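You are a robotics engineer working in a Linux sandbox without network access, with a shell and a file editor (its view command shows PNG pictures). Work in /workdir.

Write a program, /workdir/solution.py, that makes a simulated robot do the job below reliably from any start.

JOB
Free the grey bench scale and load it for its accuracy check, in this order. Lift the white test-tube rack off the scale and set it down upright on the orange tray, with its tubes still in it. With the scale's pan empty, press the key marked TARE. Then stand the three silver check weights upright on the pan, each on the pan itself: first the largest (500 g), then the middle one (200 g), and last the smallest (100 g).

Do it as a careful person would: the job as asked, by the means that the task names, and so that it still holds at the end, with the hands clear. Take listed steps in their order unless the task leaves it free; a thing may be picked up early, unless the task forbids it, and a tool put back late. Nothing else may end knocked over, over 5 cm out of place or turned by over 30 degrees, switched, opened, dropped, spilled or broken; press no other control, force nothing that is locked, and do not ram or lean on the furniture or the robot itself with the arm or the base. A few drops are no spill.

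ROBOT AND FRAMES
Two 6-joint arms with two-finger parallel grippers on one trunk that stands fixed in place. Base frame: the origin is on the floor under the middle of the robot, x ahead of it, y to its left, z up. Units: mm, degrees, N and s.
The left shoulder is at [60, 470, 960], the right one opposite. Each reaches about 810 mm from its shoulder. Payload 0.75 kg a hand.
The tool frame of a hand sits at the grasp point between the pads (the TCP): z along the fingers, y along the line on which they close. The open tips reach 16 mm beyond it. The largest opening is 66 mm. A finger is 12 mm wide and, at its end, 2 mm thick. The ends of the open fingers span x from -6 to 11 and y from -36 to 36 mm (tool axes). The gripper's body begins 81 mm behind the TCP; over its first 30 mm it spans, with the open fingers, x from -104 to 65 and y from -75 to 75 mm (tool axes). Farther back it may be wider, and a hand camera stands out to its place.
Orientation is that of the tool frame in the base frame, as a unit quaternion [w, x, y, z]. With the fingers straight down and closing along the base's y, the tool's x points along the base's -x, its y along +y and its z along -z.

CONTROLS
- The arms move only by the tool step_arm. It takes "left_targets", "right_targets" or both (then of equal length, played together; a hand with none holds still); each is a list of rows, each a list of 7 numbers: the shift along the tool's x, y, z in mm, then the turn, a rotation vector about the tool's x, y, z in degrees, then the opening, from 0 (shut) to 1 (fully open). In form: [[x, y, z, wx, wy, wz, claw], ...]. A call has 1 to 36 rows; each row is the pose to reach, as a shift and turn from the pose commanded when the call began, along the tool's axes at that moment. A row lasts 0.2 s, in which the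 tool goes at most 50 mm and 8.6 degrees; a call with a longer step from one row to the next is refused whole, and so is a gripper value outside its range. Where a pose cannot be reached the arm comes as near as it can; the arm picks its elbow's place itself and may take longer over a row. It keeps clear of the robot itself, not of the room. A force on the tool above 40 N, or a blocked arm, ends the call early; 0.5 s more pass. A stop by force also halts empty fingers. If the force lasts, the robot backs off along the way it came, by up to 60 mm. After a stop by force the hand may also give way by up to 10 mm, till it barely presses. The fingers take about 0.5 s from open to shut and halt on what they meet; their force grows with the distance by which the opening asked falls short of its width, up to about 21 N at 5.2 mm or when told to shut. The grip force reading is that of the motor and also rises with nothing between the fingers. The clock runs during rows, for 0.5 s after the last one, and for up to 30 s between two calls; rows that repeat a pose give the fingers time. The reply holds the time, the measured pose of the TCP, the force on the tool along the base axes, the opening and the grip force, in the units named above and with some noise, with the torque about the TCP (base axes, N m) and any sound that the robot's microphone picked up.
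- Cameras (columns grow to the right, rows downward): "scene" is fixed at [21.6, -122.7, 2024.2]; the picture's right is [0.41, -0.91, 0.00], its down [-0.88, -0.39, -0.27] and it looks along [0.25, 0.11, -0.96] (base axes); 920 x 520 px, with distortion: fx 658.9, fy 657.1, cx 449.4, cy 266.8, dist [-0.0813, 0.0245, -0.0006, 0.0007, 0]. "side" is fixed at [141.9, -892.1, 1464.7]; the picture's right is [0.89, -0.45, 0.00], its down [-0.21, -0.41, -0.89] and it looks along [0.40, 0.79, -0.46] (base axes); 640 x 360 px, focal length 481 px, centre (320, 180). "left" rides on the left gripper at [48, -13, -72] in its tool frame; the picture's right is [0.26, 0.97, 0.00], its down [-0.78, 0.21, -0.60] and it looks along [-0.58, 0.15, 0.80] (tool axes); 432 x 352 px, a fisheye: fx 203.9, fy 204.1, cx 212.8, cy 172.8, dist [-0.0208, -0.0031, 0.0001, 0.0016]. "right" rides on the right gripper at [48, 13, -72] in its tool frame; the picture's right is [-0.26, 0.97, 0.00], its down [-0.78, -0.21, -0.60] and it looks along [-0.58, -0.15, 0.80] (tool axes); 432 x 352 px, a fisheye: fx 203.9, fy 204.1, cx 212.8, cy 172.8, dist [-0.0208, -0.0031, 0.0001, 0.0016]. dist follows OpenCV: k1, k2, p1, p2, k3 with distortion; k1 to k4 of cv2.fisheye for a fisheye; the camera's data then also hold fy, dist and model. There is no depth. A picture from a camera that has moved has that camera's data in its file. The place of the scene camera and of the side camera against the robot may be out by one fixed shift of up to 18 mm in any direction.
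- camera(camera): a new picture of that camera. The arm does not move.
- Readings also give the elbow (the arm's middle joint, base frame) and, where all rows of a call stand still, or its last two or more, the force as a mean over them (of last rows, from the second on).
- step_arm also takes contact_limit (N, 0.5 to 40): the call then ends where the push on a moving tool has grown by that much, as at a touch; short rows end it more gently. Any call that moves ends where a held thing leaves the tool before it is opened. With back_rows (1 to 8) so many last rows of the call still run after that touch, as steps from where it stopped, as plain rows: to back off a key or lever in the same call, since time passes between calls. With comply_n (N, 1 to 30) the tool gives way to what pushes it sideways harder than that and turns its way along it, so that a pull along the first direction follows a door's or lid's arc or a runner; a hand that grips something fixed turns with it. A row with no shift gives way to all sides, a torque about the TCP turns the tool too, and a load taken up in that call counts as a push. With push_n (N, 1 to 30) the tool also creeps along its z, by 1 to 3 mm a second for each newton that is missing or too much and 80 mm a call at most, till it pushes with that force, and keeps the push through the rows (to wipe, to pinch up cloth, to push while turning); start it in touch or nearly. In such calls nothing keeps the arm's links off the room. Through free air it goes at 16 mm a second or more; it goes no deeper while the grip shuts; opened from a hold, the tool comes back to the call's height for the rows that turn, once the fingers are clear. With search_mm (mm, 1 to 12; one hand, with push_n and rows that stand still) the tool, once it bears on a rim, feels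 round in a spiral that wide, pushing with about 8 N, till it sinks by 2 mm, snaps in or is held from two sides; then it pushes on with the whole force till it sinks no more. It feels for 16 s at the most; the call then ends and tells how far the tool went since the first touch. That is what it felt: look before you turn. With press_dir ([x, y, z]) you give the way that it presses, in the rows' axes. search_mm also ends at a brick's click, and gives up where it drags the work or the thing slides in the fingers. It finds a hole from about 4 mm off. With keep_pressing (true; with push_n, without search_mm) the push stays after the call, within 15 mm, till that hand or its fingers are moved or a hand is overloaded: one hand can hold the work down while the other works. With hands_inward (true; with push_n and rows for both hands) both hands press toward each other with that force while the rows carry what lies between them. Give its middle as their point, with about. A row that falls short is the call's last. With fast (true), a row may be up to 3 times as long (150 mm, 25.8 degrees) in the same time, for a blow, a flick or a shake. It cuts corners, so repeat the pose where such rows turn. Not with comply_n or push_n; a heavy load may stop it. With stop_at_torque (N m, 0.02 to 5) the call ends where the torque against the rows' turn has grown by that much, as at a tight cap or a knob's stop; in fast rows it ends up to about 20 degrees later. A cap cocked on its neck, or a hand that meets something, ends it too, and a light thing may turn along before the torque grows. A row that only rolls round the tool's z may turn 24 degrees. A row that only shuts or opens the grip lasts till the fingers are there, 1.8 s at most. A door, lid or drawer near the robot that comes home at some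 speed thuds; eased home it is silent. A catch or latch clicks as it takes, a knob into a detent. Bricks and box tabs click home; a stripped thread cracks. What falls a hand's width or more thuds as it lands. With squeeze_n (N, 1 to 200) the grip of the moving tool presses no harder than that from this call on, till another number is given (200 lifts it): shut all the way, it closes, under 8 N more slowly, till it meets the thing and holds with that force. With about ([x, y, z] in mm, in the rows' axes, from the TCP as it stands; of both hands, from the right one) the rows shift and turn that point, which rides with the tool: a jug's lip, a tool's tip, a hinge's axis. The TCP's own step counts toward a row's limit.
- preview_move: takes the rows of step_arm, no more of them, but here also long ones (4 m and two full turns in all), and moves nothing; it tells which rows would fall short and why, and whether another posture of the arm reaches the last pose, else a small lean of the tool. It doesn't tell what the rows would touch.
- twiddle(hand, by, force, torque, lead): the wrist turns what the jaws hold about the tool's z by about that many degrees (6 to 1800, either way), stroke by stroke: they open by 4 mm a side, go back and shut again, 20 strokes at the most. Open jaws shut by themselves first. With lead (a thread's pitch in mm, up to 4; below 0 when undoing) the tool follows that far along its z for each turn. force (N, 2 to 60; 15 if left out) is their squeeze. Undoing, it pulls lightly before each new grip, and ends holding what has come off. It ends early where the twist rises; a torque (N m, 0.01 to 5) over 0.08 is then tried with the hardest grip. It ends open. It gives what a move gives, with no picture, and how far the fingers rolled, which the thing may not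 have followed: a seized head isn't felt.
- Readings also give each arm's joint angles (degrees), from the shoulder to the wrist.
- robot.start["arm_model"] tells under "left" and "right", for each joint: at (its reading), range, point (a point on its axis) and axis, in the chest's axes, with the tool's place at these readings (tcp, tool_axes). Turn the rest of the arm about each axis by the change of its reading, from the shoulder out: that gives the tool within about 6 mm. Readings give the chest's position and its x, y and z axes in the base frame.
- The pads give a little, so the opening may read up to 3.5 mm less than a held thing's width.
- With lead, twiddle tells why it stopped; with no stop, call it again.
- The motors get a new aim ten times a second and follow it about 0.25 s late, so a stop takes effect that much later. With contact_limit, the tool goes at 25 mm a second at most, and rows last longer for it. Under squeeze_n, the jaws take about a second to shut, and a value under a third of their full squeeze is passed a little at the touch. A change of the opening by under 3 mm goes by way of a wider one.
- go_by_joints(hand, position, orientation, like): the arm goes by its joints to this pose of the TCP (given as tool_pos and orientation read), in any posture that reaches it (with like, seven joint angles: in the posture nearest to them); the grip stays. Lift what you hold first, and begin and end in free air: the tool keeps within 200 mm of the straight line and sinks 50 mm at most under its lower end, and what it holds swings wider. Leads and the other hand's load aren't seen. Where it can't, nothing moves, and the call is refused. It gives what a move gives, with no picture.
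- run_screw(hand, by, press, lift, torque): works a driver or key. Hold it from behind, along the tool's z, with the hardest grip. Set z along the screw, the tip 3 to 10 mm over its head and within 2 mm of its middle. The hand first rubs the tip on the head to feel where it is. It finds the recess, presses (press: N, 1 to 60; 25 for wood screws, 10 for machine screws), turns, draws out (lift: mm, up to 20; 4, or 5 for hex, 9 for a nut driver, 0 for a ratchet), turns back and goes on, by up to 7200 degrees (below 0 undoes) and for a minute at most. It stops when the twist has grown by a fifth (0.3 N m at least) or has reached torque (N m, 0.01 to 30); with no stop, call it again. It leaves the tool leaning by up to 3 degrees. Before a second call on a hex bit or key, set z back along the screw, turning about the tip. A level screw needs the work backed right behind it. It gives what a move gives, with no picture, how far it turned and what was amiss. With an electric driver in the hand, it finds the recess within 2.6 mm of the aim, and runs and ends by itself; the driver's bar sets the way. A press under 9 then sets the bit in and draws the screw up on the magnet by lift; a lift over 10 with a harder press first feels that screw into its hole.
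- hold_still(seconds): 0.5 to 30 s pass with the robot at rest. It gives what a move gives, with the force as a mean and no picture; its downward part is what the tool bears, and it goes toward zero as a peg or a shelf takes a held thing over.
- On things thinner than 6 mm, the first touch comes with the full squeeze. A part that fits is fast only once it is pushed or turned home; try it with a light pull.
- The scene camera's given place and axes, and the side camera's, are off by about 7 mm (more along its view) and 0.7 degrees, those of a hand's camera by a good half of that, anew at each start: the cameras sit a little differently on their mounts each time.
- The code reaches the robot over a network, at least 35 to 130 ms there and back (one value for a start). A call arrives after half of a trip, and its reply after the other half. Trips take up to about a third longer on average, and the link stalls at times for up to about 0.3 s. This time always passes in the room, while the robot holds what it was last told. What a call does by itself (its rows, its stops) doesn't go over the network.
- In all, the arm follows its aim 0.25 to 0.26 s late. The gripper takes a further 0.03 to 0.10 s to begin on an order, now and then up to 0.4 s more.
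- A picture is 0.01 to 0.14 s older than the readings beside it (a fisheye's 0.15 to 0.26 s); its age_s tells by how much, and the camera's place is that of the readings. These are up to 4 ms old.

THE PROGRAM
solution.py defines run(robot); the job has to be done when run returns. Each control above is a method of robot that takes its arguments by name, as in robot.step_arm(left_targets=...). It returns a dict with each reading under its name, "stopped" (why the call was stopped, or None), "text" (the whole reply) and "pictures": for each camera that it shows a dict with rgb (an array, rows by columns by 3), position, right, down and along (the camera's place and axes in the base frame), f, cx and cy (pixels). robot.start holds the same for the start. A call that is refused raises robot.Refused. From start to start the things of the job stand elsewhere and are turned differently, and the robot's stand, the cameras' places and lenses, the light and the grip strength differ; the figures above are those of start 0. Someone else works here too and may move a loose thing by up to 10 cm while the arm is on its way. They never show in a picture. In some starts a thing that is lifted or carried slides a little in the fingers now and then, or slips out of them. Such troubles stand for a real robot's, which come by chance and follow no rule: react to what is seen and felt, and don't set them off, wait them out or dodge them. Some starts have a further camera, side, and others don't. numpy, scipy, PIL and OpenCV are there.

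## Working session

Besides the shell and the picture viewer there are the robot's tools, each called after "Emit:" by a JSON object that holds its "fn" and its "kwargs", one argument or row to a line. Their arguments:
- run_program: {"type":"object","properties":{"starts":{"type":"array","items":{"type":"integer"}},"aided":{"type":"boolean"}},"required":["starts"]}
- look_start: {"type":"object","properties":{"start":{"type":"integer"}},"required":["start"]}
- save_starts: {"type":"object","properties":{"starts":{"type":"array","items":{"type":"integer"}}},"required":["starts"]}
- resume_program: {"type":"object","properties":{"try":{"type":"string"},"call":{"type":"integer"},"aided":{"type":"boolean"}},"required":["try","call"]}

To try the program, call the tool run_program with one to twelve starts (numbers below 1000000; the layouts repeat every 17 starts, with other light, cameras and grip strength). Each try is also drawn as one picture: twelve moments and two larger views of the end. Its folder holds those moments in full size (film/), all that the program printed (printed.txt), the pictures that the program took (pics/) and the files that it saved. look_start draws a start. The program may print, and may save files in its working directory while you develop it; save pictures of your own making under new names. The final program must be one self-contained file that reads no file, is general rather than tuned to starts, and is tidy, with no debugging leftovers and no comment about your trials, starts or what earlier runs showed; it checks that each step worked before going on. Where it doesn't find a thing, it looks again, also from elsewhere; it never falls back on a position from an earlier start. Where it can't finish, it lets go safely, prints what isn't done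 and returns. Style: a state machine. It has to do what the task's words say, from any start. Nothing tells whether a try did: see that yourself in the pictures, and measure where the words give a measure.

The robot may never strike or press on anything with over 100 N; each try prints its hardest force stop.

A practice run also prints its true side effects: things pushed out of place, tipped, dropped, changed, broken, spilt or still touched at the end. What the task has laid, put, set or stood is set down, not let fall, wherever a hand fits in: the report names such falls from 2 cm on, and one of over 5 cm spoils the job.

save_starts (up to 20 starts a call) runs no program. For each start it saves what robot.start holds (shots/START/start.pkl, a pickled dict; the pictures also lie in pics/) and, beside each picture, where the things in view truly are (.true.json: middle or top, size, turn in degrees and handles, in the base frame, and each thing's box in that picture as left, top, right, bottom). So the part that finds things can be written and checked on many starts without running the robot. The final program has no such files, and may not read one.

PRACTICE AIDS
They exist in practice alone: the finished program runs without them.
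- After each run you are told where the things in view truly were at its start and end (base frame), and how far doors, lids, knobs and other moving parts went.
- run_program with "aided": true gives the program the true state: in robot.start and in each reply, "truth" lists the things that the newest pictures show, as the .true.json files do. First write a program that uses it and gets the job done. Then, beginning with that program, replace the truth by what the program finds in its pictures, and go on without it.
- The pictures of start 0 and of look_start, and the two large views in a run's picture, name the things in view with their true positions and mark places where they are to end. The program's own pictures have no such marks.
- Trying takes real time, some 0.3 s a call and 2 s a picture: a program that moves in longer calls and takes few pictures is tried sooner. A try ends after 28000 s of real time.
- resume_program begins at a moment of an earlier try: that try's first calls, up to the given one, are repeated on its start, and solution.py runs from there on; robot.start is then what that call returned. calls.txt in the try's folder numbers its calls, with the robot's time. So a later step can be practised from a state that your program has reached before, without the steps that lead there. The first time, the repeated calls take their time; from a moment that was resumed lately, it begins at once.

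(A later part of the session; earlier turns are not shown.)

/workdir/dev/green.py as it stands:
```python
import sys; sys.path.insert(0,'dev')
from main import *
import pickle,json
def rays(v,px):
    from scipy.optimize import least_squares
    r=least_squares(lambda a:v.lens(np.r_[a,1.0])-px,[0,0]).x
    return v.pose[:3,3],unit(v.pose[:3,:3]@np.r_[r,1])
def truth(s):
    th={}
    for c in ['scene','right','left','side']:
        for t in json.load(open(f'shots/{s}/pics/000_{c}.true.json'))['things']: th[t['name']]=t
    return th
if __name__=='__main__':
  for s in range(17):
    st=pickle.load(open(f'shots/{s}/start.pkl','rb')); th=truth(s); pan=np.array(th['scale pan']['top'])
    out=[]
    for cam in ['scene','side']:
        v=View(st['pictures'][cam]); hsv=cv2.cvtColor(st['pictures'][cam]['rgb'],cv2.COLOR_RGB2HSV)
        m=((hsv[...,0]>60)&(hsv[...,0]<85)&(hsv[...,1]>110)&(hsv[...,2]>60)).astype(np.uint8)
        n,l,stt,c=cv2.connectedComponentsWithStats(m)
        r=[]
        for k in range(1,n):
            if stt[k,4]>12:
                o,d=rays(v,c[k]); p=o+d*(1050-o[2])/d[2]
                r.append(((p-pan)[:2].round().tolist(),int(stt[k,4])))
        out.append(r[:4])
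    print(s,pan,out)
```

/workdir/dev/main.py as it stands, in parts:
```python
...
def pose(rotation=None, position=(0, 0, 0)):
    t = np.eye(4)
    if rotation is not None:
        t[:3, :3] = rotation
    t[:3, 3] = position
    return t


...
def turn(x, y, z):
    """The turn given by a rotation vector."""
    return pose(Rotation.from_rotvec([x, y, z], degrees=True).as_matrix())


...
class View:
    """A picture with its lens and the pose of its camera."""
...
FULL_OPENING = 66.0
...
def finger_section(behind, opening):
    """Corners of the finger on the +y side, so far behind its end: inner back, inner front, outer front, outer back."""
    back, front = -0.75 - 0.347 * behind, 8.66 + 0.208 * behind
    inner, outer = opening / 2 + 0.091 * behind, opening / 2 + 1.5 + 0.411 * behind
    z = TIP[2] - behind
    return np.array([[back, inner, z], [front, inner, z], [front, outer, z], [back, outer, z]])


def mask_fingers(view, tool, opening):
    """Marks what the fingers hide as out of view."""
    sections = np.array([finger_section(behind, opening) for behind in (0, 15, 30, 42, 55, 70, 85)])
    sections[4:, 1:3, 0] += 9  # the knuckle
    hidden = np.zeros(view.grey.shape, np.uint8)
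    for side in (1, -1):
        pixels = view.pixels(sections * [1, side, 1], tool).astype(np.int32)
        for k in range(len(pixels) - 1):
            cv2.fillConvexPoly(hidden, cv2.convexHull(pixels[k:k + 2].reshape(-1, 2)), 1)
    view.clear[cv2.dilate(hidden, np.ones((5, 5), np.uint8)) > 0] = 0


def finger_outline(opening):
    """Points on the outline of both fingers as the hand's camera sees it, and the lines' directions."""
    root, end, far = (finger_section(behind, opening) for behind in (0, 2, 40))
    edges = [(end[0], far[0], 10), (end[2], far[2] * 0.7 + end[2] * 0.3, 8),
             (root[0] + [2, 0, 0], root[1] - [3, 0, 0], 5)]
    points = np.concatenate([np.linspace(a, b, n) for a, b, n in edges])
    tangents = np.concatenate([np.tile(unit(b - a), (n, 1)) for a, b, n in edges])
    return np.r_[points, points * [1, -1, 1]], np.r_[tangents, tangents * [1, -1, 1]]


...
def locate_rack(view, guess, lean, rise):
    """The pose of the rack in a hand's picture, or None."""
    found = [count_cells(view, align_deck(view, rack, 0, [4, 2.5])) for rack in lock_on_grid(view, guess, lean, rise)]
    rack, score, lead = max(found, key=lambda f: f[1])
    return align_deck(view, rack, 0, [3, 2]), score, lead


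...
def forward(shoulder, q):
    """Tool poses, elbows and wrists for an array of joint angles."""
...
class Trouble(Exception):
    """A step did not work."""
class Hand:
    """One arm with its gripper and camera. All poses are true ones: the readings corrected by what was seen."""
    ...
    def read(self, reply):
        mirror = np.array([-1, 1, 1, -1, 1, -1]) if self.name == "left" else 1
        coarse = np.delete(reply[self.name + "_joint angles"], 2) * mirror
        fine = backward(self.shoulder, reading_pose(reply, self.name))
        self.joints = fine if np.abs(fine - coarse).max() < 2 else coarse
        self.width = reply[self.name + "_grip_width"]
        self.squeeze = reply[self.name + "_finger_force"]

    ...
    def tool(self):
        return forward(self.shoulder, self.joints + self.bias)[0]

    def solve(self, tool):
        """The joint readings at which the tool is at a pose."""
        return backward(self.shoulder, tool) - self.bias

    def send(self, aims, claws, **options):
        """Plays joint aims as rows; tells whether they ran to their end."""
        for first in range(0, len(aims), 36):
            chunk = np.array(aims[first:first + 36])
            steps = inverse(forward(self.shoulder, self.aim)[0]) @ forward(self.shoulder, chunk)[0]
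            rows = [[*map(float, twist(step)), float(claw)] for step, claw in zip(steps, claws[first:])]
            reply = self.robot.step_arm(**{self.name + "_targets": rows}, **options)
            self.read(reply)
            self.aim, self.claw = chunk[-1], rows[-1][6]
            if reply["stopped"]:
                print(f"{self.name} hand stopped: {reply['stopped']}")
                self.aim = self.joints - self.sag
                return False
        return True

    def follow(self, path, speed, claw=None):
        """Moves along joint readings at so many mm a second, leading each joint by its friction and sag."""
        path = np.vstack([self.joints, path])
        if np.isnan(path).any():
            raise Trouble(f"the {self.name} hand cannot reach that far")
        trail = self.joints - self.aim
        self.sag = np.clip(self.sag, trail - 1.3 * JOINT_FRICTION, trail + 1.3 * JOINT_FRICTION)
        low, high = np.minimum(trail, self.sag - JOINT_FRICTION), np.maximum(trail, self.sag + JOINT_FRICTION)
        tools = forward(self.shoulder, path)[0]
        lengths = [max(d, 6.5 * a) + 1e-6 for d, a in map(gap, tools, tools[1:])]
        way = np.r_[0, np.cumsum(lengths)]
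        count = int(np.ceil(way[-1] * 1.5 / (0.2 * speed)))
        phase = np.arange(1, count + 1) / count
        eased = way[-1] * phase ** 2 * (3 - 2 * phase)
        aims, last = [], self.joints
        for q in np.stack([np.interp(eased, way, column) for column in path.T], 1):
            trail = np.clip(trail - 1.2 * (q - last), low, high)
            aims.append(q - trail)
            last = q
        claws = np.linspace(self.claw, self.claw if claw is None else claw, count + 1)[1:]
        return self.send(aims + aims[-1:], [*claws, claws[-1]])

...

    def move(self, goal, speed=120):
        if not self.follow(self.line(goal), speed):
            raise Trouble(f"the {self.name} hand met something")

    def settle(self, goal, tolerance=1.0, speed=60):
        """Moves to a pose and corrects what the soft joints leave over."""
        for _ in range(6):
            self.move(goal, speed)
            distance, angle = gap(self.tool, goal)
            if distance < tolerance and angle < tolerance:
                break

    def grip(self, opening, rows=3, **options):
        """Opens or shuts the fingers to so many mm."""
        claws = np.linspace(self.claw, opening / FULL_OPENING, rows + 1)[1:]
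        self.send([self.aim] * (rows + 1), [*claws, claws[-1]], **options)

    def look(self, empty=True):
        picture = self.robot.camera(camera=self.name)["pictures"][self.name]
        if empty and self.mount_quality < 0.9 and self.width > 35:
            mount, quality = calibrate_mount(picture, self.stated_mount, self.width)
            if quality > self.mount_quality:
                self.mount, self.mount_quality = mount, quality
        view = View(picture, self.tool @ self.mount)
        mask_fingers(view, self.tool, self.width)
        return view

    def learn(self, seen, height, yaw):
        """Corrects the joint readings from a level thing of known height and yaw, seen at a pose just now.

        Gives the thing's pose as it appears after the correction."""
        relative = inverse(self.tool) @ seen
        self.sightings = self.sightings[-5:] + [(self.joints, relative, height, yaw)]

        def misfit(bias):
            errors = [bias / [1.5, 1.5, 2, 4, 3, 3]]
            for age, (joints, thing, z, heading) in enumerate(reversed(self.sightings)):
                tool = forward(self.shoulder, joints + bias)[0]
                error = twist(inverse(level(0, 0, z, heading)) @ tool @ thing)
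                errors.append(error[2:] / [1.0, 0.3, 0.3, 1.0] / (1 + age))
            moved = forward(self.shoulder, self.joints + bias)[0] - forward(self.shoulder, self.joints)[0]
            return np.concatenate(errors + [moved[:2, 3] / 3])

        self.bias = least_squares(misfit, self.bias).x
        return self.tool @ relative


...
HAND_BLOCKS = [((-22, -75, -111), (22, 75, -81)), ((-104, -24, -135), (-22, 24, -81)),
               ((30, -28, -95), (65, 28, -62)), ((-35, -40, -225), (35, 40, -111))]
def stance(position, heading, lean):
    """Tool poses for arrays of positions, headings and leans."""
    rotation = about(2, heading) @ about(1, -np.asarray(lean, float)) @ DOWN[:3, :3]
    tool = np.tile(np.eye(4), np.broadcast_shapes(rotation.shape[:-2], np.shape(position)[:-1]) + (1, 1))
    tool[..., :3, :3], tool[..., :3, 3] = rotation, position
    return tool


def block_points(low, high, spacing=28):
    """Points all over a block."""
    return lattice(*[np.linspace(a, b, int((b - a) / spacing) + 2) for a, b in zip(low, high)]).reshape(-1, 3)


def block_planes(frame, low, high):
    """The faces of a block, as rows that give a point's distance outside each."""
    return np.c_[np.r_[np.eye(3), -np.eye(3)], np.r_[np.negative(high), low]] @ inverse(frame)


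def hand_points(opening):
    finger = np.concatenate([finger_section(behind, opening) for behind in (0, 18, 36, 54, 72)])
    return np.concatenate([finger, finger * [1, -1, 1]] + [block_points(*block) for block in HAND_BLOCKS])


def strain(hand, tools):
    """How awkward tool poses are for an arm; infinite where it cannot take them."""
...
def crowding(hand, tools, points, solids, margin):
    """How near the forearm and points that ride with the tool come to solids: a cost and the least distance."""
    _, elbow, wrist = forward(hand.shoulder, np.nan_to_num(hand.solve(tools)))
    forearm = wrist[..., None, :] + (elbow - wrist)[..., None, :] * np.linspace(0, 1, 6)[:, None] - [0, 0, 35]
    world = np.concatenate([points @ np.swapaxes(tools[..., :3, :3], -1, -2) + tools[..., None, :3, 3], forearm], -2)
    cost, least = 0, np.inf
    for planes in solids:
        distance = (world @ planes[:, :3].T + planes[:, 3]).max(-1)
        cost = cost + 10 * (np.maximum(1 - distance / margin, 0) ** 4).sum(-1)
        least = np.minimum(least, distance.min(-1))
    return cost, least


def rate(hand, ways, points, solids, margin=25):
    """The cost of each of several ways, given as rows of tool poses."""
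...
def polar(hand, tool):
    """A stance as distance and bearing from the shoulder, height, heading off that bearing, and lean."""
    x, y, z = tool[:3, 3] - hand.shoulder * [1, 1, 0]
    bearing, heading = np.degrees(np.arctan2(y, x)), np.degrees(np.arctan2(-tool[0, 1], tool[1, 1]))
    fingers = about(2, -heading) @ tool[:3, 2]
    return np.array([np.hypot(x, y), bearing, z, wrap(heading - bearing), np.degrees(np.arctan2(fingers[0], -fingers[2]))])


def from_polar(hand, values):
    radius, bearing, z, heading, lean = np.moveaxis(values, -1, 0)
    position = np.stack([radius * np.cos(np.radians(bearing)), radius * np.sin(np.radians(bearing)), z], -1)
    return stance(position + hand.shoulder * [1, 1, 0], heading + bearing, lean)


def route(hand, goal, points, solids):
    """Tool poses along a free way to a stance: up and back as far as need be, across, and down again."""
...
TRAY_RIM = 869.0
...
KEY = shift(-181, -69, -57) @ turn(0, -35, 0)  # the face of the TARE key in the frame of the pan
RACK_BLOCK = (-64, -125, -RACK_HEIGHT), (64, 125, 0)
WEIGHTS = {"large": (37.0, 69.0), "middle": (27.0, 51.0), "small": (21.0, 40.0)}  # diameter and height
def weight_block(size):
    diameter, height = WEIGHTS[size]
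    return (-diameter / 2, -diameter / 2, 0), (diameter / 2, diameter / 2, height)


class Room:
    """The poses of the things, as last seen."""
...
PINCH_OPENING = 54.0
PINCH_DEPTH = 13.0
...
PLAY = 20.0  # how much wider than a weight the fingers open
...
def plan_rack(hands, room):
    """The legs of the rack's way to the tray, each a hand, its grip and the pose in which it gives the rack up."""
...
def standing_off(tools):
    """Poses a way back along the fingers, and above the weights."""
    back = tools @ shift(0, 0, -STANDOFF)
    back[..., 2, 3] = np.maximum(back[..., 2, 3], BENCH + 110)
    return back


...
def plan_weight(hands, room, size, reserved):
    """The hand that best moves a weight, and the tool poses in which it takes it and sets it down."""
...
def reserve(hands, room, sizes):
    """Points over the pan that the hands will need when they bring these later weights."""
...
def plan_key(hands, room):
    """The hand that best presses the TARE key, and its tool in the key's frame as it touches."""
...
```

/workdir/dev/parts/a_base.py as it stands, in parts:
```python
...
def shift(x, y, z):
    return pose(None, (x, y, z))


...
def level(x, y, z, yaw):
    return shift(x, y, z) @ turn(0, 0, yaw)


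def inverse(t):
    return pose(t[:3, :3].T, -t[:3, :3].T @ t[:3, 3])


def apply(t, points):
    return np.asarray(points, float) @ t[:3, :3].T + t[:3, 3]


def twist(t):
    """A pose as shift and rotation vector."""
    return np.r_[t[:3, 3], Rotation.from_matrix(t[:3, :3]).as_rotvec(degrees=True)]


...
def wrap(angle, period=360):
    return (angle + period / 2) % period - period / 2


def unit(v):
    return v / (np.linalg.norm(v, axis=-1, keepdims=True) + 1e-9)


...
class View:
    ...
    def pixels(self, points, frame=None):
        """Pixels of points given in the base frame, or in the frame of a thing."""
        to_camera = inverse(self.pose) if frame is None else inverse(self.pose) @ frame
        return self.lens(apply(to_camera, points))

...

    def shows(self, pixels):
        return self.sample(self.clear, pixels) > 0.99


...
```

```bash
cd /workdir; python - <<'E'
p='dev/parts/m_plan.py'; s=open(p).read()
s=s.replace('''    forearm = wrist[..., None, :] + (elbow - wrist)[..., None, :] * np.linspace(0, 1, 6)[:, None] - [0, 0, 35]
    world = np.concatenate([points @ np.swapaxes(tools[..., :3, :3], -1, -2) + tools[..., None, :3, 3], forearm], -2)
    cost, least = 0, np.inf
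''','''    links = np.concatenate([np.linspace(wrist, elbow, 11, axis=-2), np.linspace(elbow, hand.shoulder, 8, axis=-2)[..., 1:4, :]], -2)
    aside = 22 * unit(np.cross(wrist - hand.shoulder, [0, 0, 1]))[..., None, :]
    world = np.concatenate([points @ np.swapaxes(tools[..., :3, :3], -1, -2) + tools[..., None, :3, 3],
                            links + aside - [0, 0, 32], links - aside - [0, 0, 32]], -2)
    cost, least = np.zeros(tools.shape[:-2]), np.full(tools.shape[:-2], np.inf)
''').replace('How near the forearm and points','How near the arm and points')
open(p,'w').write(s)

p='dev/parts/b_fingers.py'; s=open(p).read()
a=s.index('def mask_fingers'); b=s.index('def finger_outline')
s=s[:a]+'''def mask_fingers(view, tool, opening):
    """Marks what the fingers hide as out of view."""
    sections = np.array([finger_section(behind, opening) for behind in (0, 15, 30, 42, 55, 70, 85)])
    sections[4:, 1:3, 0] += 9  # the knuckle
    for side, k in itertools.product((1, -1), range(len(sections) - 1)):
        view.hide(sections[k:k + 2] * [1, side, 1], tool)


'''+s[b:]
open(p,'w').write(s)

p='dev/parts/a_base.py'; s=open(p).read()
s=s.replace('''    def shows(self, pixels):''','''    def hide(self, points, frame=None, margin=2):
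        """Marks what lies behind a convex thing as out of view."""
        hull = cv2.convexHull(self.pixels(points, frame).reshape(-1, 2).round().astype(np.int32))
        cv2.fillConvexPoly(self.clear, hull, 0)
        cv2.polylines(self.clear, [hull], True, 0, 2 * margin + 1)

    def shows(self, pixels):''')
open(p,'w').write(s)

p='dev/parts/e_hand.py'; s=open(p).read()
a=s.index('    def send('); b=s.index('    def follow(')
s=s[:a]+'''    def send(self, aims, claws):
        """Plays joint aims as rows."""
        while len(aims):
            steps = inverse(forward(self.shoulder, self.aim)[0]) @ forward(self.shoulder, np.array(aims[:36]))[0]
            rows = [[*map(float, twist(step)), float(claw)] for step, claw in zip(steps, claws)]
            rows = list(itertools.takewhile(lambda row: np.linalg.norm(row[3:6]) < 160, rows))
            reply = self.robot.step_arm(**{self.name + "_targets": rows})
            self.read(reply)
            self.aim, self.claw = aims[len(rows) - 1], rows[-1][6]
            aims, claws = aims[len(rows):], claws[len(rows):]
            if reply["stopped"]:
                self.aim = self.joints - self.sag
                raise Trouble(f"the {self.name} hand was stopped: {reply['stopped']}")

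'''+s[b:]
s=s.replace("        return self.send(aims + aims[-1:]","        self.send(aims + aims[-1:]")
s=s.replace('''    def move(self, goal, speed=120):
        if not self.follow(self.line(goal), speed):
            raise Trouble(f"the {self.name} hand met something")
''','''    def move(self, goal, speed=100):
        self.follow(self.line(goal), speed)
''')
a=s.index('    def grip('); b=s.index('    def look(')
s=s[:a]+'''    def grip(self, opening, rows=3):
        """Opens or shuts the fingers to so many mm."""
        claws = np.linspace(self.claw, opening / FULL_OPENING, rows + 1)[1:]
        self.send([self.aim] * (rows + 2), [*claws, claws[-1], claws[-1]])

    def feel(self, direction, reach):
        """Creeps along a direction till the hand stays behind; tells whether it did within reach."""
        for _ in range(int(reach / 3)):
            before = self.tool
            self.move(shift(*3 * np.array(direction)) @ before, 20)
            if (self.tool - before)[:3, 3] @ direction < 1.2:
                return True
        return False

'''+s[b:]
a=s.index('    def learn(')
s=s[:a]+'''    def learn(self, seen, known, spread=(1.0, 0.3, 0.3, 1.0)):
        """Corrects the joint readings from a thing just seen, whose height, lean and heading are known to a spread.

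        Gives the thing's pose as it appears after the correction."""
        relative = inverse(self.tool) @ seen
        self.sightings = self.sightings[-7:] + [(self.joints, relative, inverse(known), np.array(spread))]

        def misfit(bias):
            errors = [bias / [1.5, 1.5, 2, 4, 3, 3]]
            for age, (joints, thing, reference, sigma) in enumerate(reversed(self.sightings)):
                error = twist(reference @ forward(self.shoulder, joints + bias)[0] @ thing)
                errors.append(error[2:] / sigma / (1 + age))
            moved = forward(self.shoulder, self.joints + bias)[0] - forward(self.shoulder, self.joints)[0]
            return np.concatenate(errors + [moved[:2, 3] / 3])

        self.bias = least_squares(misfit, self.bias, loss="soft_l1").x
        return self.tool @ relative
'''
open(p,'w').write(s)
E
cat > dev/aided.py <<'E'
"""first aided version: truth for tray, key and weights; collects pictures"""
import sys,time,pickle; sys.path.insert(0,'/workdir/dev')
from main import *
np.set_printoptions(precision=1,suppress=True,linewidth=200)
LOG=[]; TH={}
class Rob:
    def __init__(s,r): s.r=r; s.start=r.start; s.note(r.start); s.n=0
    def note(s,rep):
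        for t in rep.get('truth') or []: TH[t['name']]=t
    def step_arm(s,**k):
        r=s.r.step_arm(**k); s.n+=1; s.last=r
        for line in r['text'].split('\n'):
            if any(w in line.lower() for w in ('sound','heard','click','beep','thud','short','left the')): print('   !',line[:200])
        return r
    def camera(s,**k):
        r=s.r.camera(**k); s.n+=1; s.note(r); s.pic=r['pictures'][k['camera']]; return r
def run(robot):
    try: go(Rob(robot))
    except Trouble as e: print('TROUBLE',e)
    pickle.dump(LOG,open('log.pkl','wb'))
def go(rb):
    hands=[Hand(rb,n) for n in ('left','right')]; room=Room()
    def look(h,tag):
        v=h.look(h.claw>0.3); LOG.append(dict(tag=tag,hand=h.name,pic=rb.pic,pose=v.pose,tool=h.tool,width=h.width,truth=dict(TH),n=rb.n,learned=len(h.sightings))); return v
    def scene(tag):
        rb.camera(camera='scene'); LOG.append(dict(tag=tag,hand=None,pic=rb.pic,truth=dict(TH),n=rb.n)); upd()
    def upd():
        room.pan=shift(*TH['scale pan']['top']); t=TH['orange tray']; room.tray=level(*t['centre'][:2],TRAY_RIM,t['yaw'])
        t=TH['test-tube rack']; room.rack=level(*t['centre'][:2],t['foot_top_z'][1],wrap(t['yaw'],180))
        for s in WEIGHTS:
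            if s+' check weight' in TH: t=TH[s+' check weight']; room.weights[s]=shift(*t['centre'][:2],t['foot_top_z'][0])
        room.front=room.pan[0,3]-(262 if room.pan[0,3]==511 else 182)
    def travel(h,goal,load=np.zeros((0,3)),without=(),speed=200,extra=[]):
        solids=(room.solids(without) if room.pan is not None else [])+extra
        h.follow(h.solve(route(h,goal,np.r_[hand_points(h.width),load],solids)),speed)
    def park(h,extra=[]): travel(h,from_polar(h,np.array([250,85*np.sign(h.shoulder[1]),1190,0,0.])),extra=extra)
    def vantage(h,tool):
        c=from_polar(h,polar(h,tool)+np.arange(10)[:,None]*[-10,0,0,0,2]); return c[np.argmin(strain(h,c)+np.arange(10)*0.5)]
    def body(h): return [block_planes(h.tool,*b) for b in HAND_BLOCKS]+[block_planes(h.tool,(-25,-60,-81),(25,60,15))]
    for h in hands: park(h)
    scene('scene0')
    def see(h,lean,rise,tag,other=None):
        v=look(h,tag)
        if other:
            for b in HAND_BLOCKS+[((-25,-55,-81),(25,55,15))]: v.hide(block_points(*b),other.tool,5)
        R,score,lead=locate_rack(v,room.rack,lean,rise); return R,score,lead
    giver=None
    for h,G,dest in plan_rack(hands,room):
        known=room.rack; ex=body(giver) if giver else []
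        h.grip(PINCH_OPENING)
        travel(h,vantage(h,shift(0,0,90)@room.rack@G@shift(20,0,0)),extra=ex)
        for z,lean,rise in ((55,7.5,24),(25,3,9),(6,3,9),(-4,1.5,6),(-PINCH_DEPTH,1.5,6)):
            R,score,lead=see(h,lean,rise,'rack',giver); room.rack=h.learn(R,known)
            print(h.name,'rack',twist(room.rack),round(score),round(lead,1),'rel',twist(inverse(room.rack@G)@h.tool))
            if z>-10: h.settle(room.rack@shift(0,0,z)@G,1.0 if z<20 else 3,40)
            else: h.move(room.rack@shift(0,0,z)@G,30)
        print('bias',h.bias)
        h.grip(0,4); print('width',h.width,h.squeeze)
        if giver:
            giver.grip(PINCH_OPENING); giver.move(shift(0,0,35)@giver.tool,50); giver.move(vantage(giver,shift(0,0,45)@giver.tool)); park(giver,body(h))
        else:
            room.rack=shift(0,0,22)@room.rack; T=shift(0,0,22)@h.tool; h.settle(T,2,40)
        R,score,lead=see(h,3,9,'held'); held=inverse(h.tool)@R; print('held',twist(R),round(score),round(lead,1),h.width,twist(inverse(R@G)@h.tool))
        load=apply(held,block_points(*RACK_BLOCK,40))
        if dest[2,3]>1000:
            travel(h,dest@inverse(held),load,('rack','pan'),100); h.settle(dest@inverse(held),2); room.rack=dest
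            R,score,lead=see(h,3,9,'held'); room.rack=R; print('meeting',twist(R),round(score),h.width); giver=h
        else:
            travel(h,shift(0,0,45)@dest@inverse(held),load,('rack',),100); room.rack=h.tool@held
            R,score,lead=see(h,3,9,'overtray'); held=inverse(h.tool)@R; print('over',twist(R),round(score),h.width)
            rb.camera(camera='scene'); LOG.append(dict(tag='scene_over',hand=None,pic=rb.pic,truth=dict(TH),n=rb.n))
            h.settle(shift(0,0,18)@dest@inverse(held),2); look(h,'overtray')
            h.move(dest@inverse(held),30); print('felt',h.feel([0,0,-1],21),twist(h.tool@held))
            h.grip(PINCH_OPENING); h.move(shift(0,0,35)@h.tool,50); h.move(shift(0,0,50)@h.tool); look(h,'rackset'); room.rack=dest; park(h)
    scene('scene1')
    h,G=plan_key(hands,room); K=room.pan@KEY
    travel(h,standing_off(K@G)); look(h,'key'); h.grip(0); h.settle(K@shift(0,0,25)@G); look(h,'key'); h.settle(K@shift(0,0,8)@G); look(h,'key')
    for k in range(7):
        h.move(shift(*-3*K[:3,2])@h.tool,20); print('key',twist(inverse(K)@h.tool@inverse(G))[:3],rb.last[h.name+'_force'],[k for k in rb.last if 'sound' in k])
        if k>1: look(h,'keypress'); print('   now',TH['tare key'].get('now'))
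        if TH['tare key'].get('now',0)>1.8: break
    print(rb.last['text'][-300:])
    h.move(standing_off(K@G)); h.grip(66); park(h)
    sizes=list(WEIGHTS)
    for i,size in enumerate(sizes):
        h,T,P=plan_weight(hands,room,size,reserve(hands,room,sizes[i+1:])); d,ht=WEIGHTS[size]
        h.grip(d+PLAY); travel(h,standing_off(T)); h.settle(standing_off(T),3); look(h,'w_'+size)
        h.settle(T@shift(0,0,-35),2); look(h,'w_'+size); h.settle(T); look(h,'w_'+size)
        h.grip(0,4); w0=h.width; held=inverse(h.tool)@room.weights[size]
        h.move(shift(0,0,18)@T,40); h.move(standing_off(T)); look(h,'h_'+size)
        travel(h,standing_off(P),apply(held,block_points(*weight_block(size))),(size,),120)
        h.settle(shift(0,0,15)@P,2); look(h,'h_'+size); h.move(P,30); f=h.feel([0,0,-1],21)
        print(size,h.name,polar(h,T),'width',w0,h.width,f,twist(h.tool@held)[:3]); room.weights[size]=shift(*(h.tool@held)[:3,3])
        h.grip(d+PLAY); h.move(h.tool@shift(0,0,-35),60); h.move(standing_off(P)); look(h,'p_'+size); park(h); scene('scene_'+size)
    print('calls',rb.n)
E
sh dev/mk.sh; python dev/t_plan.py 0 1 6 8 10 11 13; printf "import sys; sys.path.insert(0,'/workdir/dev')\nfrom aided import run\n" > solution.py
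```

```text
0  | key r [-31.  24.] | l r [ 2. 24.] d46 ->[-60.  90.]-3 d33 | m r [72. 52.] d21 ->[20. 90.]48 d16 | s r [-41.  24.] d21 ->[20.  0.]10 d28 5.2s
1  | key r [-37.  24.] | l r [ 2. 12.] d93 ->[ 20. -90.]-6 d34 | m r [-20.  52.] d4 ->[20. 45.]-20 d30 | s r [-57.  24.] d17 ->[-20.   0.]-19 d28 4.6s
6  | key r [-33.  24.] | l r [ 1. 24.] d26 ->[-60.  90.]-4 d33 | m r [36. 24.] d19 ->[20. 45.]27 d19 | s r [-34.  36.] d16 ->[-20.  -0.]5 d27 4.9s
8  | key r [-33.  24.] | l r [ 1. 24.] d69 ->[-60.  90.]-4 d33 | m r [25. 24.] d19 ->[20. 45.]27 d26 | s r [-7. 44.] d19 ->[-20.   0.]6 d27 5.1s
10  | key l [24. 24.] | l l [93. 12.] d21 ->[-60.  90.]4 d34 | m l [52. 52.] d6 ->[-60. -90.]9 d30 | s l [-36.  24.] d20 ->[20. -0.]-4 d27 3.8s
11  | key r [-33.  24.] | l r [ 1. 24.] d59 ->[-60.  90.]-5 d33 | m r [-3. 36.] d22 ->[20. 45.]27 d26 | s r [-42.  36.] d23 ->[-20.  -0.]5 d27 4.6s
13  | key l [38. 24.] | l l [-1. 36.] d17 ->[ 20. -45.]-10 d33 | m r [-1. 44.] d27 ->[-60. -90.]-10 d30 | s l [-0. 12.] d50 ->[-20.  45.]7 d28 2.8s
```

Emit:
{"fn": "run_program", "kwargs": {
  "starts": [5],
  "aided": true
}}

```text
start 5: the program ran to its end; ended at 111 s after 66 calls; force stops 0; side effects: none; picture: runs/007_start5/film.png
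truly, at the start (base frame, mm): test-tube rack middle [410.0, -233.0, 997.0], turned 180.0 degrees; orange tray middle [365.0, 227.0, 859.0], turned -148.0 degrees; tare key middle [200.0, -302.0, 902.0], slid to -0.0 (shut 0.0, open 2.0); large check weight middle [290.0, -524.0, 884.0], turned 30.0 degrees; scale pan top [380.0, -233.0, 961.0], turned -90.0 degrees; middle check weight middle [462.0, -574.0, 875.0], turned 119.0 degrees; small check weight middle [372.0, -16.0, 870.0], turned 40.0 degrees; tube cap middle [358.0, -263.0, 1079.0], turned -133.0 degrees; tube cap middle [400.0, -342.0, 1079.0], turned -135.0 degrees; empty tube middle [358.0, -263.0, 1024.0], turned -133.0 degrees; tube cap middle [400.0, -223.0, 1079.0], turned 152.0 degrees; waste tube middle [400.0, -342.0, 1024.0], turned -135.0 degrees; tube cap middle [441.0, -283.0, 1079.0], turned 134.0 degrees; empty tube middle [400.0, -223.0, 1024.0], turned 152.0 degrees; balance tube middle [441.0, -283.0, 1024.0], turned 134.0 degrees; tube cap middle [462.0, -223.0, 1079.0], turned 130.0 degrees
truly, at the end (base frame, mm): test-tube rack middle [376.0, 214.0, 889.0], turned -149.0 degrees; orange tray middle [372.0, 220.0, 859.0], turned -148.0 degrees; tare key middle [200.0, -302.0, 902.0], slid to -0.0 (shut 0.0, open 2.0); large check weight middle [290.0, -524.0, 884.0], turned 30.0 degrees; scale pan top [380.0, -233.0, 961.0], turned -90.0 degrees; middle check weight middle [462.0, -574.0, 875.0], turned 119.0 degrees; small check weight middle [372.0, -16.0, 870.0], turned 40.0 degrees; tube cap middle [362.0, 217.0, 971.0], turned 177.0 degrees; tube cap middle [413.0, 251.0, 971.0], turned 154.0 degrees; empty tube middle [362.0, 216.0, 916.0], turned 177.0 degrees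; tube cap middle [345.0, 164.0, 971.0], turned -97.0 degrees; empty tube middle [415.0, 249.0, 916.0], turned 154.0 degrees; tube cap middle [428.0, 186.0, 971.0], turned 164.0 degrees; empty tube middle [346.0, 162.0, 916.0], turned -97.0 degrees; balance tube middle [428.0, 186.0, 916.0], turned 164.0 degrees; tube cap middle [423.0, 114.0, 971.0], turned -104.0 degrees
truly, parts that move: tare key slides from 0 (shut) to 2 (open) mm: -0 at the start, -0 to -0 on the way, -0 at the end
right rack [ 410.6 -232.7 1032.     0.     0.    -0. ] 48 5.9 rel [  9.1   0.2 -94.1   1.   -1.7  -1.1]
right rack [ 410.5 -232.7 1031.9   -0.     0.1    0. ] 37 3.7 rel [ -6.9  -0.3 -56.6   0.1  -0.6  -0.2]
right rack [ 408.8 -233.4 1032.1    0.1   -0.4   -0.1] 30 3.6 rel [ -5.4   0.6 -23.7   0.2   1.5  -0. ]
right rack [ 409.4 -233.3 1032.1    0.     0.1    0.1] 25 3.0 rel [-0.2 -0.2 -4.9 -0.4 -1.1  0.4]
right rack [ 409.  -233.1 1032.2    0.    -0.1    0. ] 22 3.0 rel [ 0.2 -0.2  5.2 -0.2  0.4 -0.2]
bias [ 0.7  0.2 -0.2 -1.3  0.3 -0.4]
width 42.6 21.7
held [ 409.8 -232.7 1050.7   -1.     0.8    0.1] 20 2.7 42.6 [ 0.6 -0.1 11.6 -0.9 -1.2  0.2]
meeting [ 340.2   -0.6 1051.1   -0.2    0.5   -0.1] 18 42.6
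left rack [ 345.9    6.4 1051.3    0.     0.6    0.2] 56 4.7 rel [ 19.8  -4.8 -91.4   1.1  -9.7   1.5]
left rack [ 348.2   -4.2 1051.9    0.     0.6    0.2] 41 4.4 rel [ -7.9   1.4 -50.7  -0.2  -0.6   0.6]
left rack [ 346.7    5.5 1051.3   -0.     0.5    0.2] 35 3.9 rel [ -4.3  -2.2 -21.6  -0.2   1.   -0. ]
left rack [ 345.7    8.6 1051.2   -0.1    0.6    0.1] 30 3.5 rel [-1.1 -1.6 -5.2  0.1 -0.3  0.1]
left rack [ 344.9    9.  1051.6   -0.     0.5    0. ] 29 3.1 rel [-0.1  0.1  3.9  0.5  0.2 -0.2]
bias [-2.  -3.3  7.4  4.7 -8.7  0.6]
width 42.3 20.6
held [ 345.1    9.5 1048.7   -1.2    0.4    0.1] 24 1.6 42.3 [ 0.7 -0.2  9.9 -1.4 -0.   0.3]
over [364.7 229.4 971.7  -1.4  -0.6  32.4] 24 42.3
felt True [365.5 227.  908.4  -0.3  -0.9  32.1]
TROUBLE no free way for the left hand
```

View /workdir/runs/007_start5/film.png

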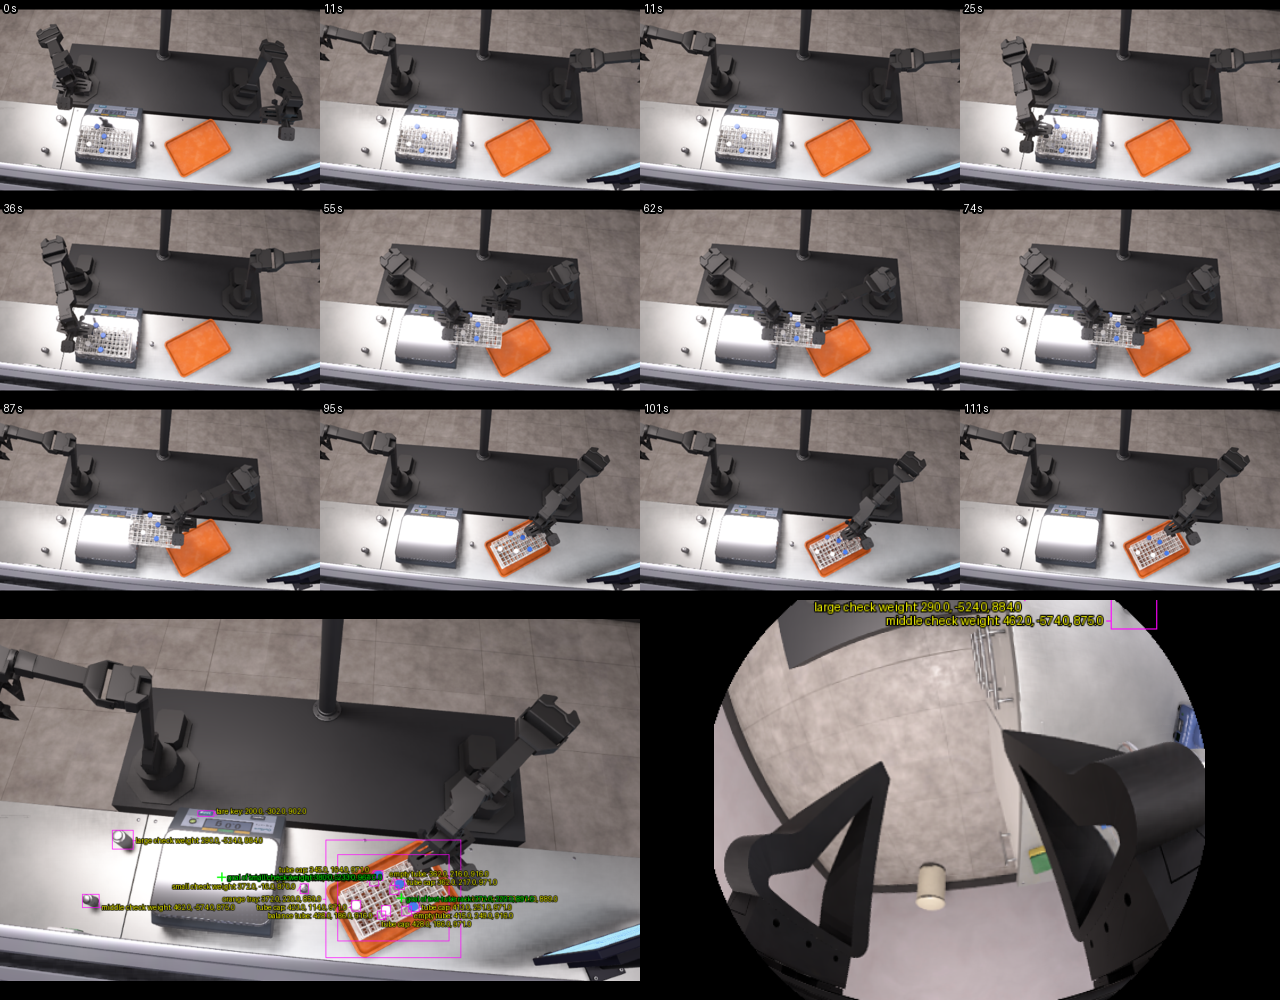

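```bash
cd /workdir; cat > dev/an2.py <<'E'
import sys,pickle; sys.path.insert(0,'/workdir/dev')
from main import *
np.set_printoptions(precision=1,suppress=True,linewidth=200)
L=pickle.load(open(sys.argv[1]+'/log.pkl','rb'))
st=pickle.load(open('shots/5/start.pkl','rb'))
class R: pass
rb=R(); rb.start=st; H={n:Hand(rb,n) for n in ('left','right')}
print({n:(twist(inverse(h.stated_mount)@h.mount),h.mount_quality) for n,h in H.items()})
for e in L:
    if e['hand'] is None: print(e['tag'],e['truth']['orange tray']['centre']); continue
    t=e['truth']['test-tube rack']; h=H[e['hand']]
    v=View(e['pic'],e['pose']); mask_fingers(v,e['tool'],e['width'])
    true=level(t['centre'][0],t['centre'][1],t['centre'][2]+35,wrap(t['yaw'],180))
    Rk,sc,ld=locate_rack(v,true,7.5,24)
    raw=View(e['pic']).pose@inverse(h.stated_mount)
    Rraw=raw@inverse(e['tool'])@Rk
    print(e['n'],e['tag'],e['hand'],'true',t['centre'],t['yaw'],t['tilt'],'raw-seen',twist(inverse(true)@Rraw),round(sc),'tray',e['truth']['orange tray']['centre'][:2],raw[:3,3])
E
python dev/an2.py runs/007_start5
```

```text
{'left': (array([ 1.3, -2. , -1.1, -0.1,  0.3,  0.4]), np.float64(0.8478260869565217)), 'right': (array([ 5.7,  2.4,  1.6,  0.2, -0.1,  0.2]), np.float64(1.0))}
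scene0 [365.0, 227.0, 859.0]
6 rack right true [410.0, -233.0, 997.0] 180.0 0 raw-seen [ 0.3  2.1  1.6  1.2  0.9 -0.9] 48 tray [365.0, 227.0] [ 381.5 -331.8 1140.2]
8 rack right true [410.0, -233.0, 997.0] 180.0 0 raw-seen [ 0.6  1.5  1.6  1.2  1.  -1. ] 37 tray [365.0, 227.0] [ 401.8 -332.5 1104.6]
10 rack right true [410.0, -233.0, 997.0] 180.0 0 raw-seen [ 1.5  0.7  2.5  1.6 -0.4 -1.2] 30 tray [365.0, 227.0] [ 403.2 -332.1 1071.7]
14 rack right true [410.0, -233.0, 997.0] 180.0 0 raw-seen [ 1.   0.3  2.5  1.4  0.6 -1.2] 25 tray [365.0, 227.0] [ 400.4 -332.8 1052.8]
17 rack right true [410.0, -233.0, 997.0] 180.0 0 raw-seen [ 1.   0.   2.6  1.3  0.3 -1.1] 21 tray [365.0, 227.0] [ 401.3 -332.7 1042.9]
21 held right true [411.0, -233.0, 1017.0] -180.0 0 raw-seen [ 0.7  0.3  1.7  0.3  1.  -0.9] 20 tray [365.0, 227.0] [ 402.7 -332.1 1057.5]
26 held right true [342.0, 0.0, 1018.0] -180.0 1 raw-seen [ 0.4 -1.   0.3  0.8  1.4 -1.1] 18 tray [365.0, 227.0] [ 332.8 -100.3 1056.6]
29 rack left true [342.0, 0.0, 1022.0] 180.0 1 raw-seen [-8.7 15.1 -9.8  0.9  6.9  1.6] 51 tray [365.0, 227.0] [ 304.5  106.7 1157.3]
31 rack left true [343.0, 0.0, 1023.0] 180.0 1 raw-seen [-5.9 12.3  0.   0.6  7.1  1.3] 44 tray [365.0, 227.0] [ 336.7  112.4 1126.7]
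33 rack left true [343.0, 0.0, 1023.0] 180.0 1 raw-seen [-1.9 12.5  0.6  0.6  7.   1.9] 36 tray [365.0, 227.0] [ 335.8  109.1 1098.2]
36 rack left true [343.0, 0.0, 1024.0] 180.0 1 raw-seen [ 0.7 12.8 -0.3  0.7  7.2  2.4] 33 tray [365.0, 227.0] [ 334.5  110.  1082.2]
43 rack left true [343.0, -1.0, 1025.0] 180.0 1 raw-seen [ 1.5 13.3  0.2  0.8  6.9  2.3] 29 tray [365.0, 227.0] [ 334.2  111.2 1074.8]
50 held left true [342.0, -1.0, 1018.0] 180.0 1 raw-seen [ 3.2 13.5 -0.4  0.2  7.3  2.7] 24 tray [365.0, 227.0] [ 333.5  111.3 1060.1]
52 overtray left true [373.0, 215.0, 955.0] -148.0 2 raw-seen [ 5.6 10.  -5.7  1.2  5.4  5.1] 24 tray [365.0, 227.0] [307.1 301.3 993.5]
scene_over [365.0, 227.0, 859.0]
55 overtray left true [373.0, 214.0, 921.0] -149.0 2 raw-seen [ 6.9  9.5 -5.   2.9  5.5  6.3] 24 tray [365.0, 227.0] [308.6 300.1 963.4]
66 rackset left true [376.0, 214.0, 889.0] -149.0 0 raw-seen [-6.1 10.9 -5.1  1.3  7.3  4.5] 63 tray [372.0, 220.0] [ 308.1  298.3 1015. ]
```

```bash
cd /workdir
cat > dev/calib.py <<'E'
import sys,pickle; sys.path.insert(0,'/workdir/dev')
from main import *
def run(robot):
    hands=[Hand(robot,n) for n in ('left','right')]; log=[]
    th={t['name']:t for t in robot.start['truth']}; c=np.array(th['test-tube rack']['centre'])+[0,0,35]
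    rng=np.random.default_rng(1)
    park=lambda h: h.follow(h.solve(route(h,from_polar(h,np.array([250,85*np.sign(h.shoulder[1]),1190,0,0.])),hand_points(66),[])),220)
    for h in hands: park(h)
    room=Room(); room.pan=shift(c[0]-30,c[1],961); room.rack=shift(*c); room.tray=shift(500,900,869); room.front=c[0]-30-260
    for h in hands:
        n=400; hd=rng.uniform(-180,180,n); ln=rng.uniform(-15,50,n); d=rng.uniform(100,210,n)
        T=stance(c+np.c_[rng.uniform(-30,30,n),rng.uniform(-70,70,n),np.zeros(n)],hd,ln)
        T=np.array([t@turn(0,-20,0)@shift(0,0,-x)@turn(0,20,0) for t,x in zip(T,d)])
        ok=rate(h,T[:,None],hand_points(66),room.solids(),40)<8; T=T[ok&(T[:,2,3]>1110)]
        if len(T)<6: continue
        q=h.solve(T); sel=[0]
        for k in range(min(11,len(T)-1)):
            sel.append(np.linalg.norm((q[:,None]-q[sel])*[2,2,2,1,1,.7],axis=2).min(1).argmax())
        for k in sorted(sel,key=lambda k:q[k,5]):
            try: h.follow(h.solve(route(h,T[k],hand_points(66),room.solids())),220)
            except Trouble as e: print(e); continue
            p=robot.camera(camera=h.name)['pictures'][h.name]; log.append((h.name,h.joints,h.mount,h.shoulder,p))
        park(h)
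    pickle.dump((c,log),open('log.pkl','wb')); print(len(log))
E
printf "import sys; sys.path.insert(0,'/workdir/dev')\nfrom calib import run\n" > solution.py
```

```text
(no output)
```

Emit:
{"fn": "run_program", "kwargs": {
  "starts": [5,13,16,15],
  "aided": true
}}

```text
start 5: the program ran to its end; ended at 57 s after 24 calls; force stops 0; side effects: none; picture: runs/008_start5/film.png
truly, at the start (base frame, mm): test-tube rack middle [410.0, -233.0, 997.0], turned 180.0 degrees; orange tray middle [365.0, 227.0, 859.0], turned -148.0 degrees; tare key middle [200.0, -302.0, 902.0], slid to -0.0 (shut 0.0, open 2.0); large check weight middle [290.0, -524.0, 884.0], turned 30.0 degrees; scale pan top [380.0, -233.0, 961.0], turned -90.0 degrees; middle check weight middle [462.0, -574.0, 875.0], turned 119.0 degrees; small check weight middle [372.0, -16.0, 870.0], turned 40.0 degrees; tube cap middle [358.0, -263.0, 1079.0], turned -133.0 degrees; tube cap middle [400.0, -342.0, 1079.0], turned -135.0 degrees; empty tube middle [358.0, -263.0, 1024.0], turned -133.0 degrees; tube cap middle [400.0, -223.0, 1079.0], turned 152.0 degrees; waste tube middle [400.0, -342.0, 1024.0], turned -135.0 degrees; tube cap middle [441.0, -283.0, 1079.0], turned 134.0 degrees; empty tube middle [400.0, -223.0, 1024.0], turned 152.0 degrees; balance tube middle [441.0, -283.0, 1024.0], turned 134.0 degrees; tube cap middle [462.0, -223.0, 1079.0], turned 130.0 degrees
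truly, at the end (base frame, mm): test-tube rack middle [410.0, -233.0, 997.0], turned 180.0 degrees; orange tray middle [365.0, 227.0, 859.0], turned -148.0 degrees; tare key middle [200.0, -302.0, 902.0], slid to -0.0 (shut 0.0, open 2.0); large check weight middle [290.0, -524.0, 884.0], turned 30.0 degrees; scale pan top [380.0, -233.0, 961.0], turned -90.0 degrees; middle check weight middle [462.0, -574.0, 875.0], turned 119.0 degrees; small check weight middle [372.0, -16.0, 870.0], turned 40.0 degrees; stirring rod middle [255.0, -950.0, 853.0], turned -84.0 degrees
truly, parts that move: tare key slides from 0 (shut) to 2 (open) mm: -0 at the start, -0 to -0 on the way, -0 at the end; cell light button slides from 0 (shut) to 2 (open) mm: -0 at the start, -0 to -0 on the way, -0 at the end; scale power key slides from 0 (shut) to 2 (open) mm: -0 at the start, -0 to -0 on the way, -0 at the end
no free way for the right hand
no free way for the right hand
10

start 13: the program ran to its end; ended at 56 s after 28 calls; force stops 0; side effects: none; picture: runs/008_start13/film.png
truly, at the start (base frame, mm): test-tube rack middle [541.0, 180.0, 997.0], turned -180.0 degrees; orange tray middle [533.0, 545.0, 859.0], turned 0.0 degrees; tare key middle [331.0, 111.0, 902.0], slid to -0.0 (shut 0.0, open 2.0); large check weight middle [412.0, -110.0, 884.0], turned -66.0 degrees; scale pan top [511.0, 180.0, 961.0], turned -90.0 degrees; middle check weight middle [588.0, -52.0, 875.0], turned -9.0 degrees; small check weight middle [330.0, 436.0, 870.0], turned -9.0 degrees; tube cap middle [489.0, 150.0, 1079.0], turned -133.0 degrees; scale power key middle [331.0, 255.0, 902.0], slid to -0.0 (shut 0.0, open 2.0); tube cap middle [531.0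, 190.0, 1079.0], turned 152.0 degrees; stirring rod middle [305.0, -500.0, 853.0], turned -84.0 degrees; empty tube middle [489.0, 150.0, 1024.0], turned -133.0 degrees; lab beaker middle [520.0, -470.0, 897.0], turned -90.0 degrees; tube cap middle [593.0, 190.0, 1079.0], turned 130.0 degrees; tube cap middle [572.0, 130.0, 1079.0], turned 134.0 degrees; tube cap middle [531.0, 71.0, 1079.0], turned -135.0 degrees
truly, at the end (base frame, mm): test-tube rack middle [541.0, 180.0, 997.0], turned -180.0 degrees; orange tray middle [533.0, 545.0, 859.0], turned 0.0 degrees; tare key middle [331.0, 111.0, 902.0], slid to -0.0 (shut 0.0, open 2.0); large check weight middle [412.0, -110.0, 884.0], turned -66.0 degrees; scale pan top [511.0, 180.0, 961.0], turned -90.0 degrees; middle check weight middle [588.0, -52.0, 875.0], turned -9.0 degrees; small check weight middle [330.0, 436.0, 870.0], turned -9.0 degrees; sponge middle [315.0, -795.0, 866.0]
truly, parts that move: tare key slides from 0 (shut) to 2 (open) mm: -0 at the start, -0 to -0 on the way, -0 at the end; scale power key slides from 0 (shut) to 2 (open) mm: -0 at the start, -0 to -0 on the way, -0 at the end; cell light button slides from 0 (shut) to 2 (open) mm: -0 at the start, -0 to -0 on the way, -0 at the end
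12

start 16: the program ran to its end; ended at 106 s after 55 calls; force stops 0; side effects: none; picture: runs/008_start16/film.png
truly, at the start (base frame, mm): test-tube rack middle [460.0, -103.0, 997.0], turned -180.0 degrees; orange tray middle [515.0, 253.0, 859.0], turned 174.0 degrees; tare key middle [250.0, -172.0, 902.0], slid to -0.0 (shut 0.0, open 2.0); large check weight middle [476.0, -369.0, 884.0], turned 69.0 degrees; scale pan top [430.0, -103.0, 961.0], turned -90.0 degrees; middle check weight middle [562.0, -425.0, 875.0], turned 101.0 degrees; small check weight middle [288.0, 140.0, 870.0], turned -34.0 degrees; tube cap middle [408.0, -133.0, 1079.0], turned -133.0 degrees; tube cap middle [450.0, -212.0, 1079.0], turned -135.0 degrees; empty tube middle [408.0, -133.0, 1024.0], turned -133.0 degrees; tube cap middle [450.0, -93.0, 1079.0], turned 152.0 degrees; waste tube middle [450.0, -212.0, 1024.0], turned -135.0 degrees; tube cap middle [491.0, -153.0, 1079.0], turned 134.0 degrees; empty tube middle [450.0, -93.0, 1024.0], turned 152.0 degrees; balance tube middle [491.0, -153.0, 1024.0], turned 134.0 degrees; tube cap middle [512.0, -93.0, 1079.0], turned 130.0 degrees
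truly, at the end (base frame, mm): test-tube rack middle [460.0, -103.0, 997.0], turned -180.0 degrees; orange tray middle [515.0, 253.0, 859.0], turned 174.0 degrees; tare key middle [250.0, -172.0, 902.0], slid to -0.0 (shut 0.0, open 2.0); large check weight middle [476.0, -369.0, 884.0], turned 69.0 degrees; scale pan top [430.0, -103.0, 961.0], turned -90.0 degrees; middle check weight middle [562.0, -425.0, 875.0], turned 101.0 degrees; small check weight middle [288.0, 140.0, 870.0], turned -34.0 degrees; stirring rod middle [305.0, -900.0, 853.0], turned -84.0 degrees
truly, parts that move: tare key slides from 0 (shut) to 2 (open) mm: -0 at the start, -0 to -0 on the way, -0 at the end; scale power key slides from 0 (shut) to 2 (open) mm: -0 at the start, -0 to -0 on the way, -0 at the end; cell light button slides from 0 (shut) to 2 (open) mm: -0 at the start, -0 to -0 on the way, -0 at the end
24

start 15: the program ran to its end; ended at 62 s after 28 calls; force stops 0; side effects: none; picture: runs/008_start15/film.png
truly, at the start (base frame, mm): test-tube rack middle [510.0, 188.0, 997.0], turned -180.0 degrees; orange tray middle [528.0, 528.0, 859.0], turned -173.0 degrees; tare key middle [300.0, 119.0, 902.0], slid to -0.0 (shut 0.0, open 2.0); large check weight middle [316.0, -2.0, 884.0], turned 95.0 degrees; scale pan top [480.0, 188.0, 961.0], turned -90.0 degrees; middle check weight middle [520.0, -61.0, 875.0], turned -95.0 degrees; small check weight middle [347.0, 501.0, 870.0], turned -78.0 degrees; tube cap middle [458.0, 158.0, 1079.0], turned -133.0 degrees; tube cap middle [500.0, 198.0, 1079.0], turned 152.0 degrees; scale power key middle [300.0, 263.0, 902.0], slid to -0.0 (shut 0.0, open 2.0); empty tube middle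 [458.0, 158.0, 1024.0], turned -133.0 degrees; empty tube middle [500.0, 198.0, 1024.0], turned 152.0 degrees; tube cap middle [562.0, 198.0, 1079.0], turned 130.0 degrees; tube cap middle [541.0, 138.0, 1079.0], turned 134.0 degrees; tube cap middle [500.0, 79.0, 1079.0], turned -135.0 degrees; empty tube middle [562.0, 198.0, 1024.0], turned 130.0 degrees
truly, at the end (base frame, mm): test-tube rack middle [510.0, 188.0, 997.0], turned -180.0 degrees; orange tray middle [528.0, 528.0, 859.0], turned -173.0 degrees; tare key middle [300.0, 119.0, 902.0], slid to -0.0 (shut 0.0, open 2.0); large check weight middle [316.0, -2.0, 884.0], turned 95.0 degrees; scale pan top [480.0, 188.0, 961.0], turned -90.0 degrees; middle check weight middle [520.0, -61.0, 875.0], turned -95.0 degrees; small check weight middle [347.0, 501.0, 870.0], turned -78.0 degrees; stirring rod middle [355.0, -650.0, 853.0], turned -84.0 degrees
truly, parts that move: tare key slides from 0 (shut) to 2 (open) mm: -0 at the start, -0 to -0 on the way, -0 at the end; scale power key slides from 0 (shut) to 2 (open) mm: -0 at the start, -0 to -0 on the way, -0 at the end
12
```

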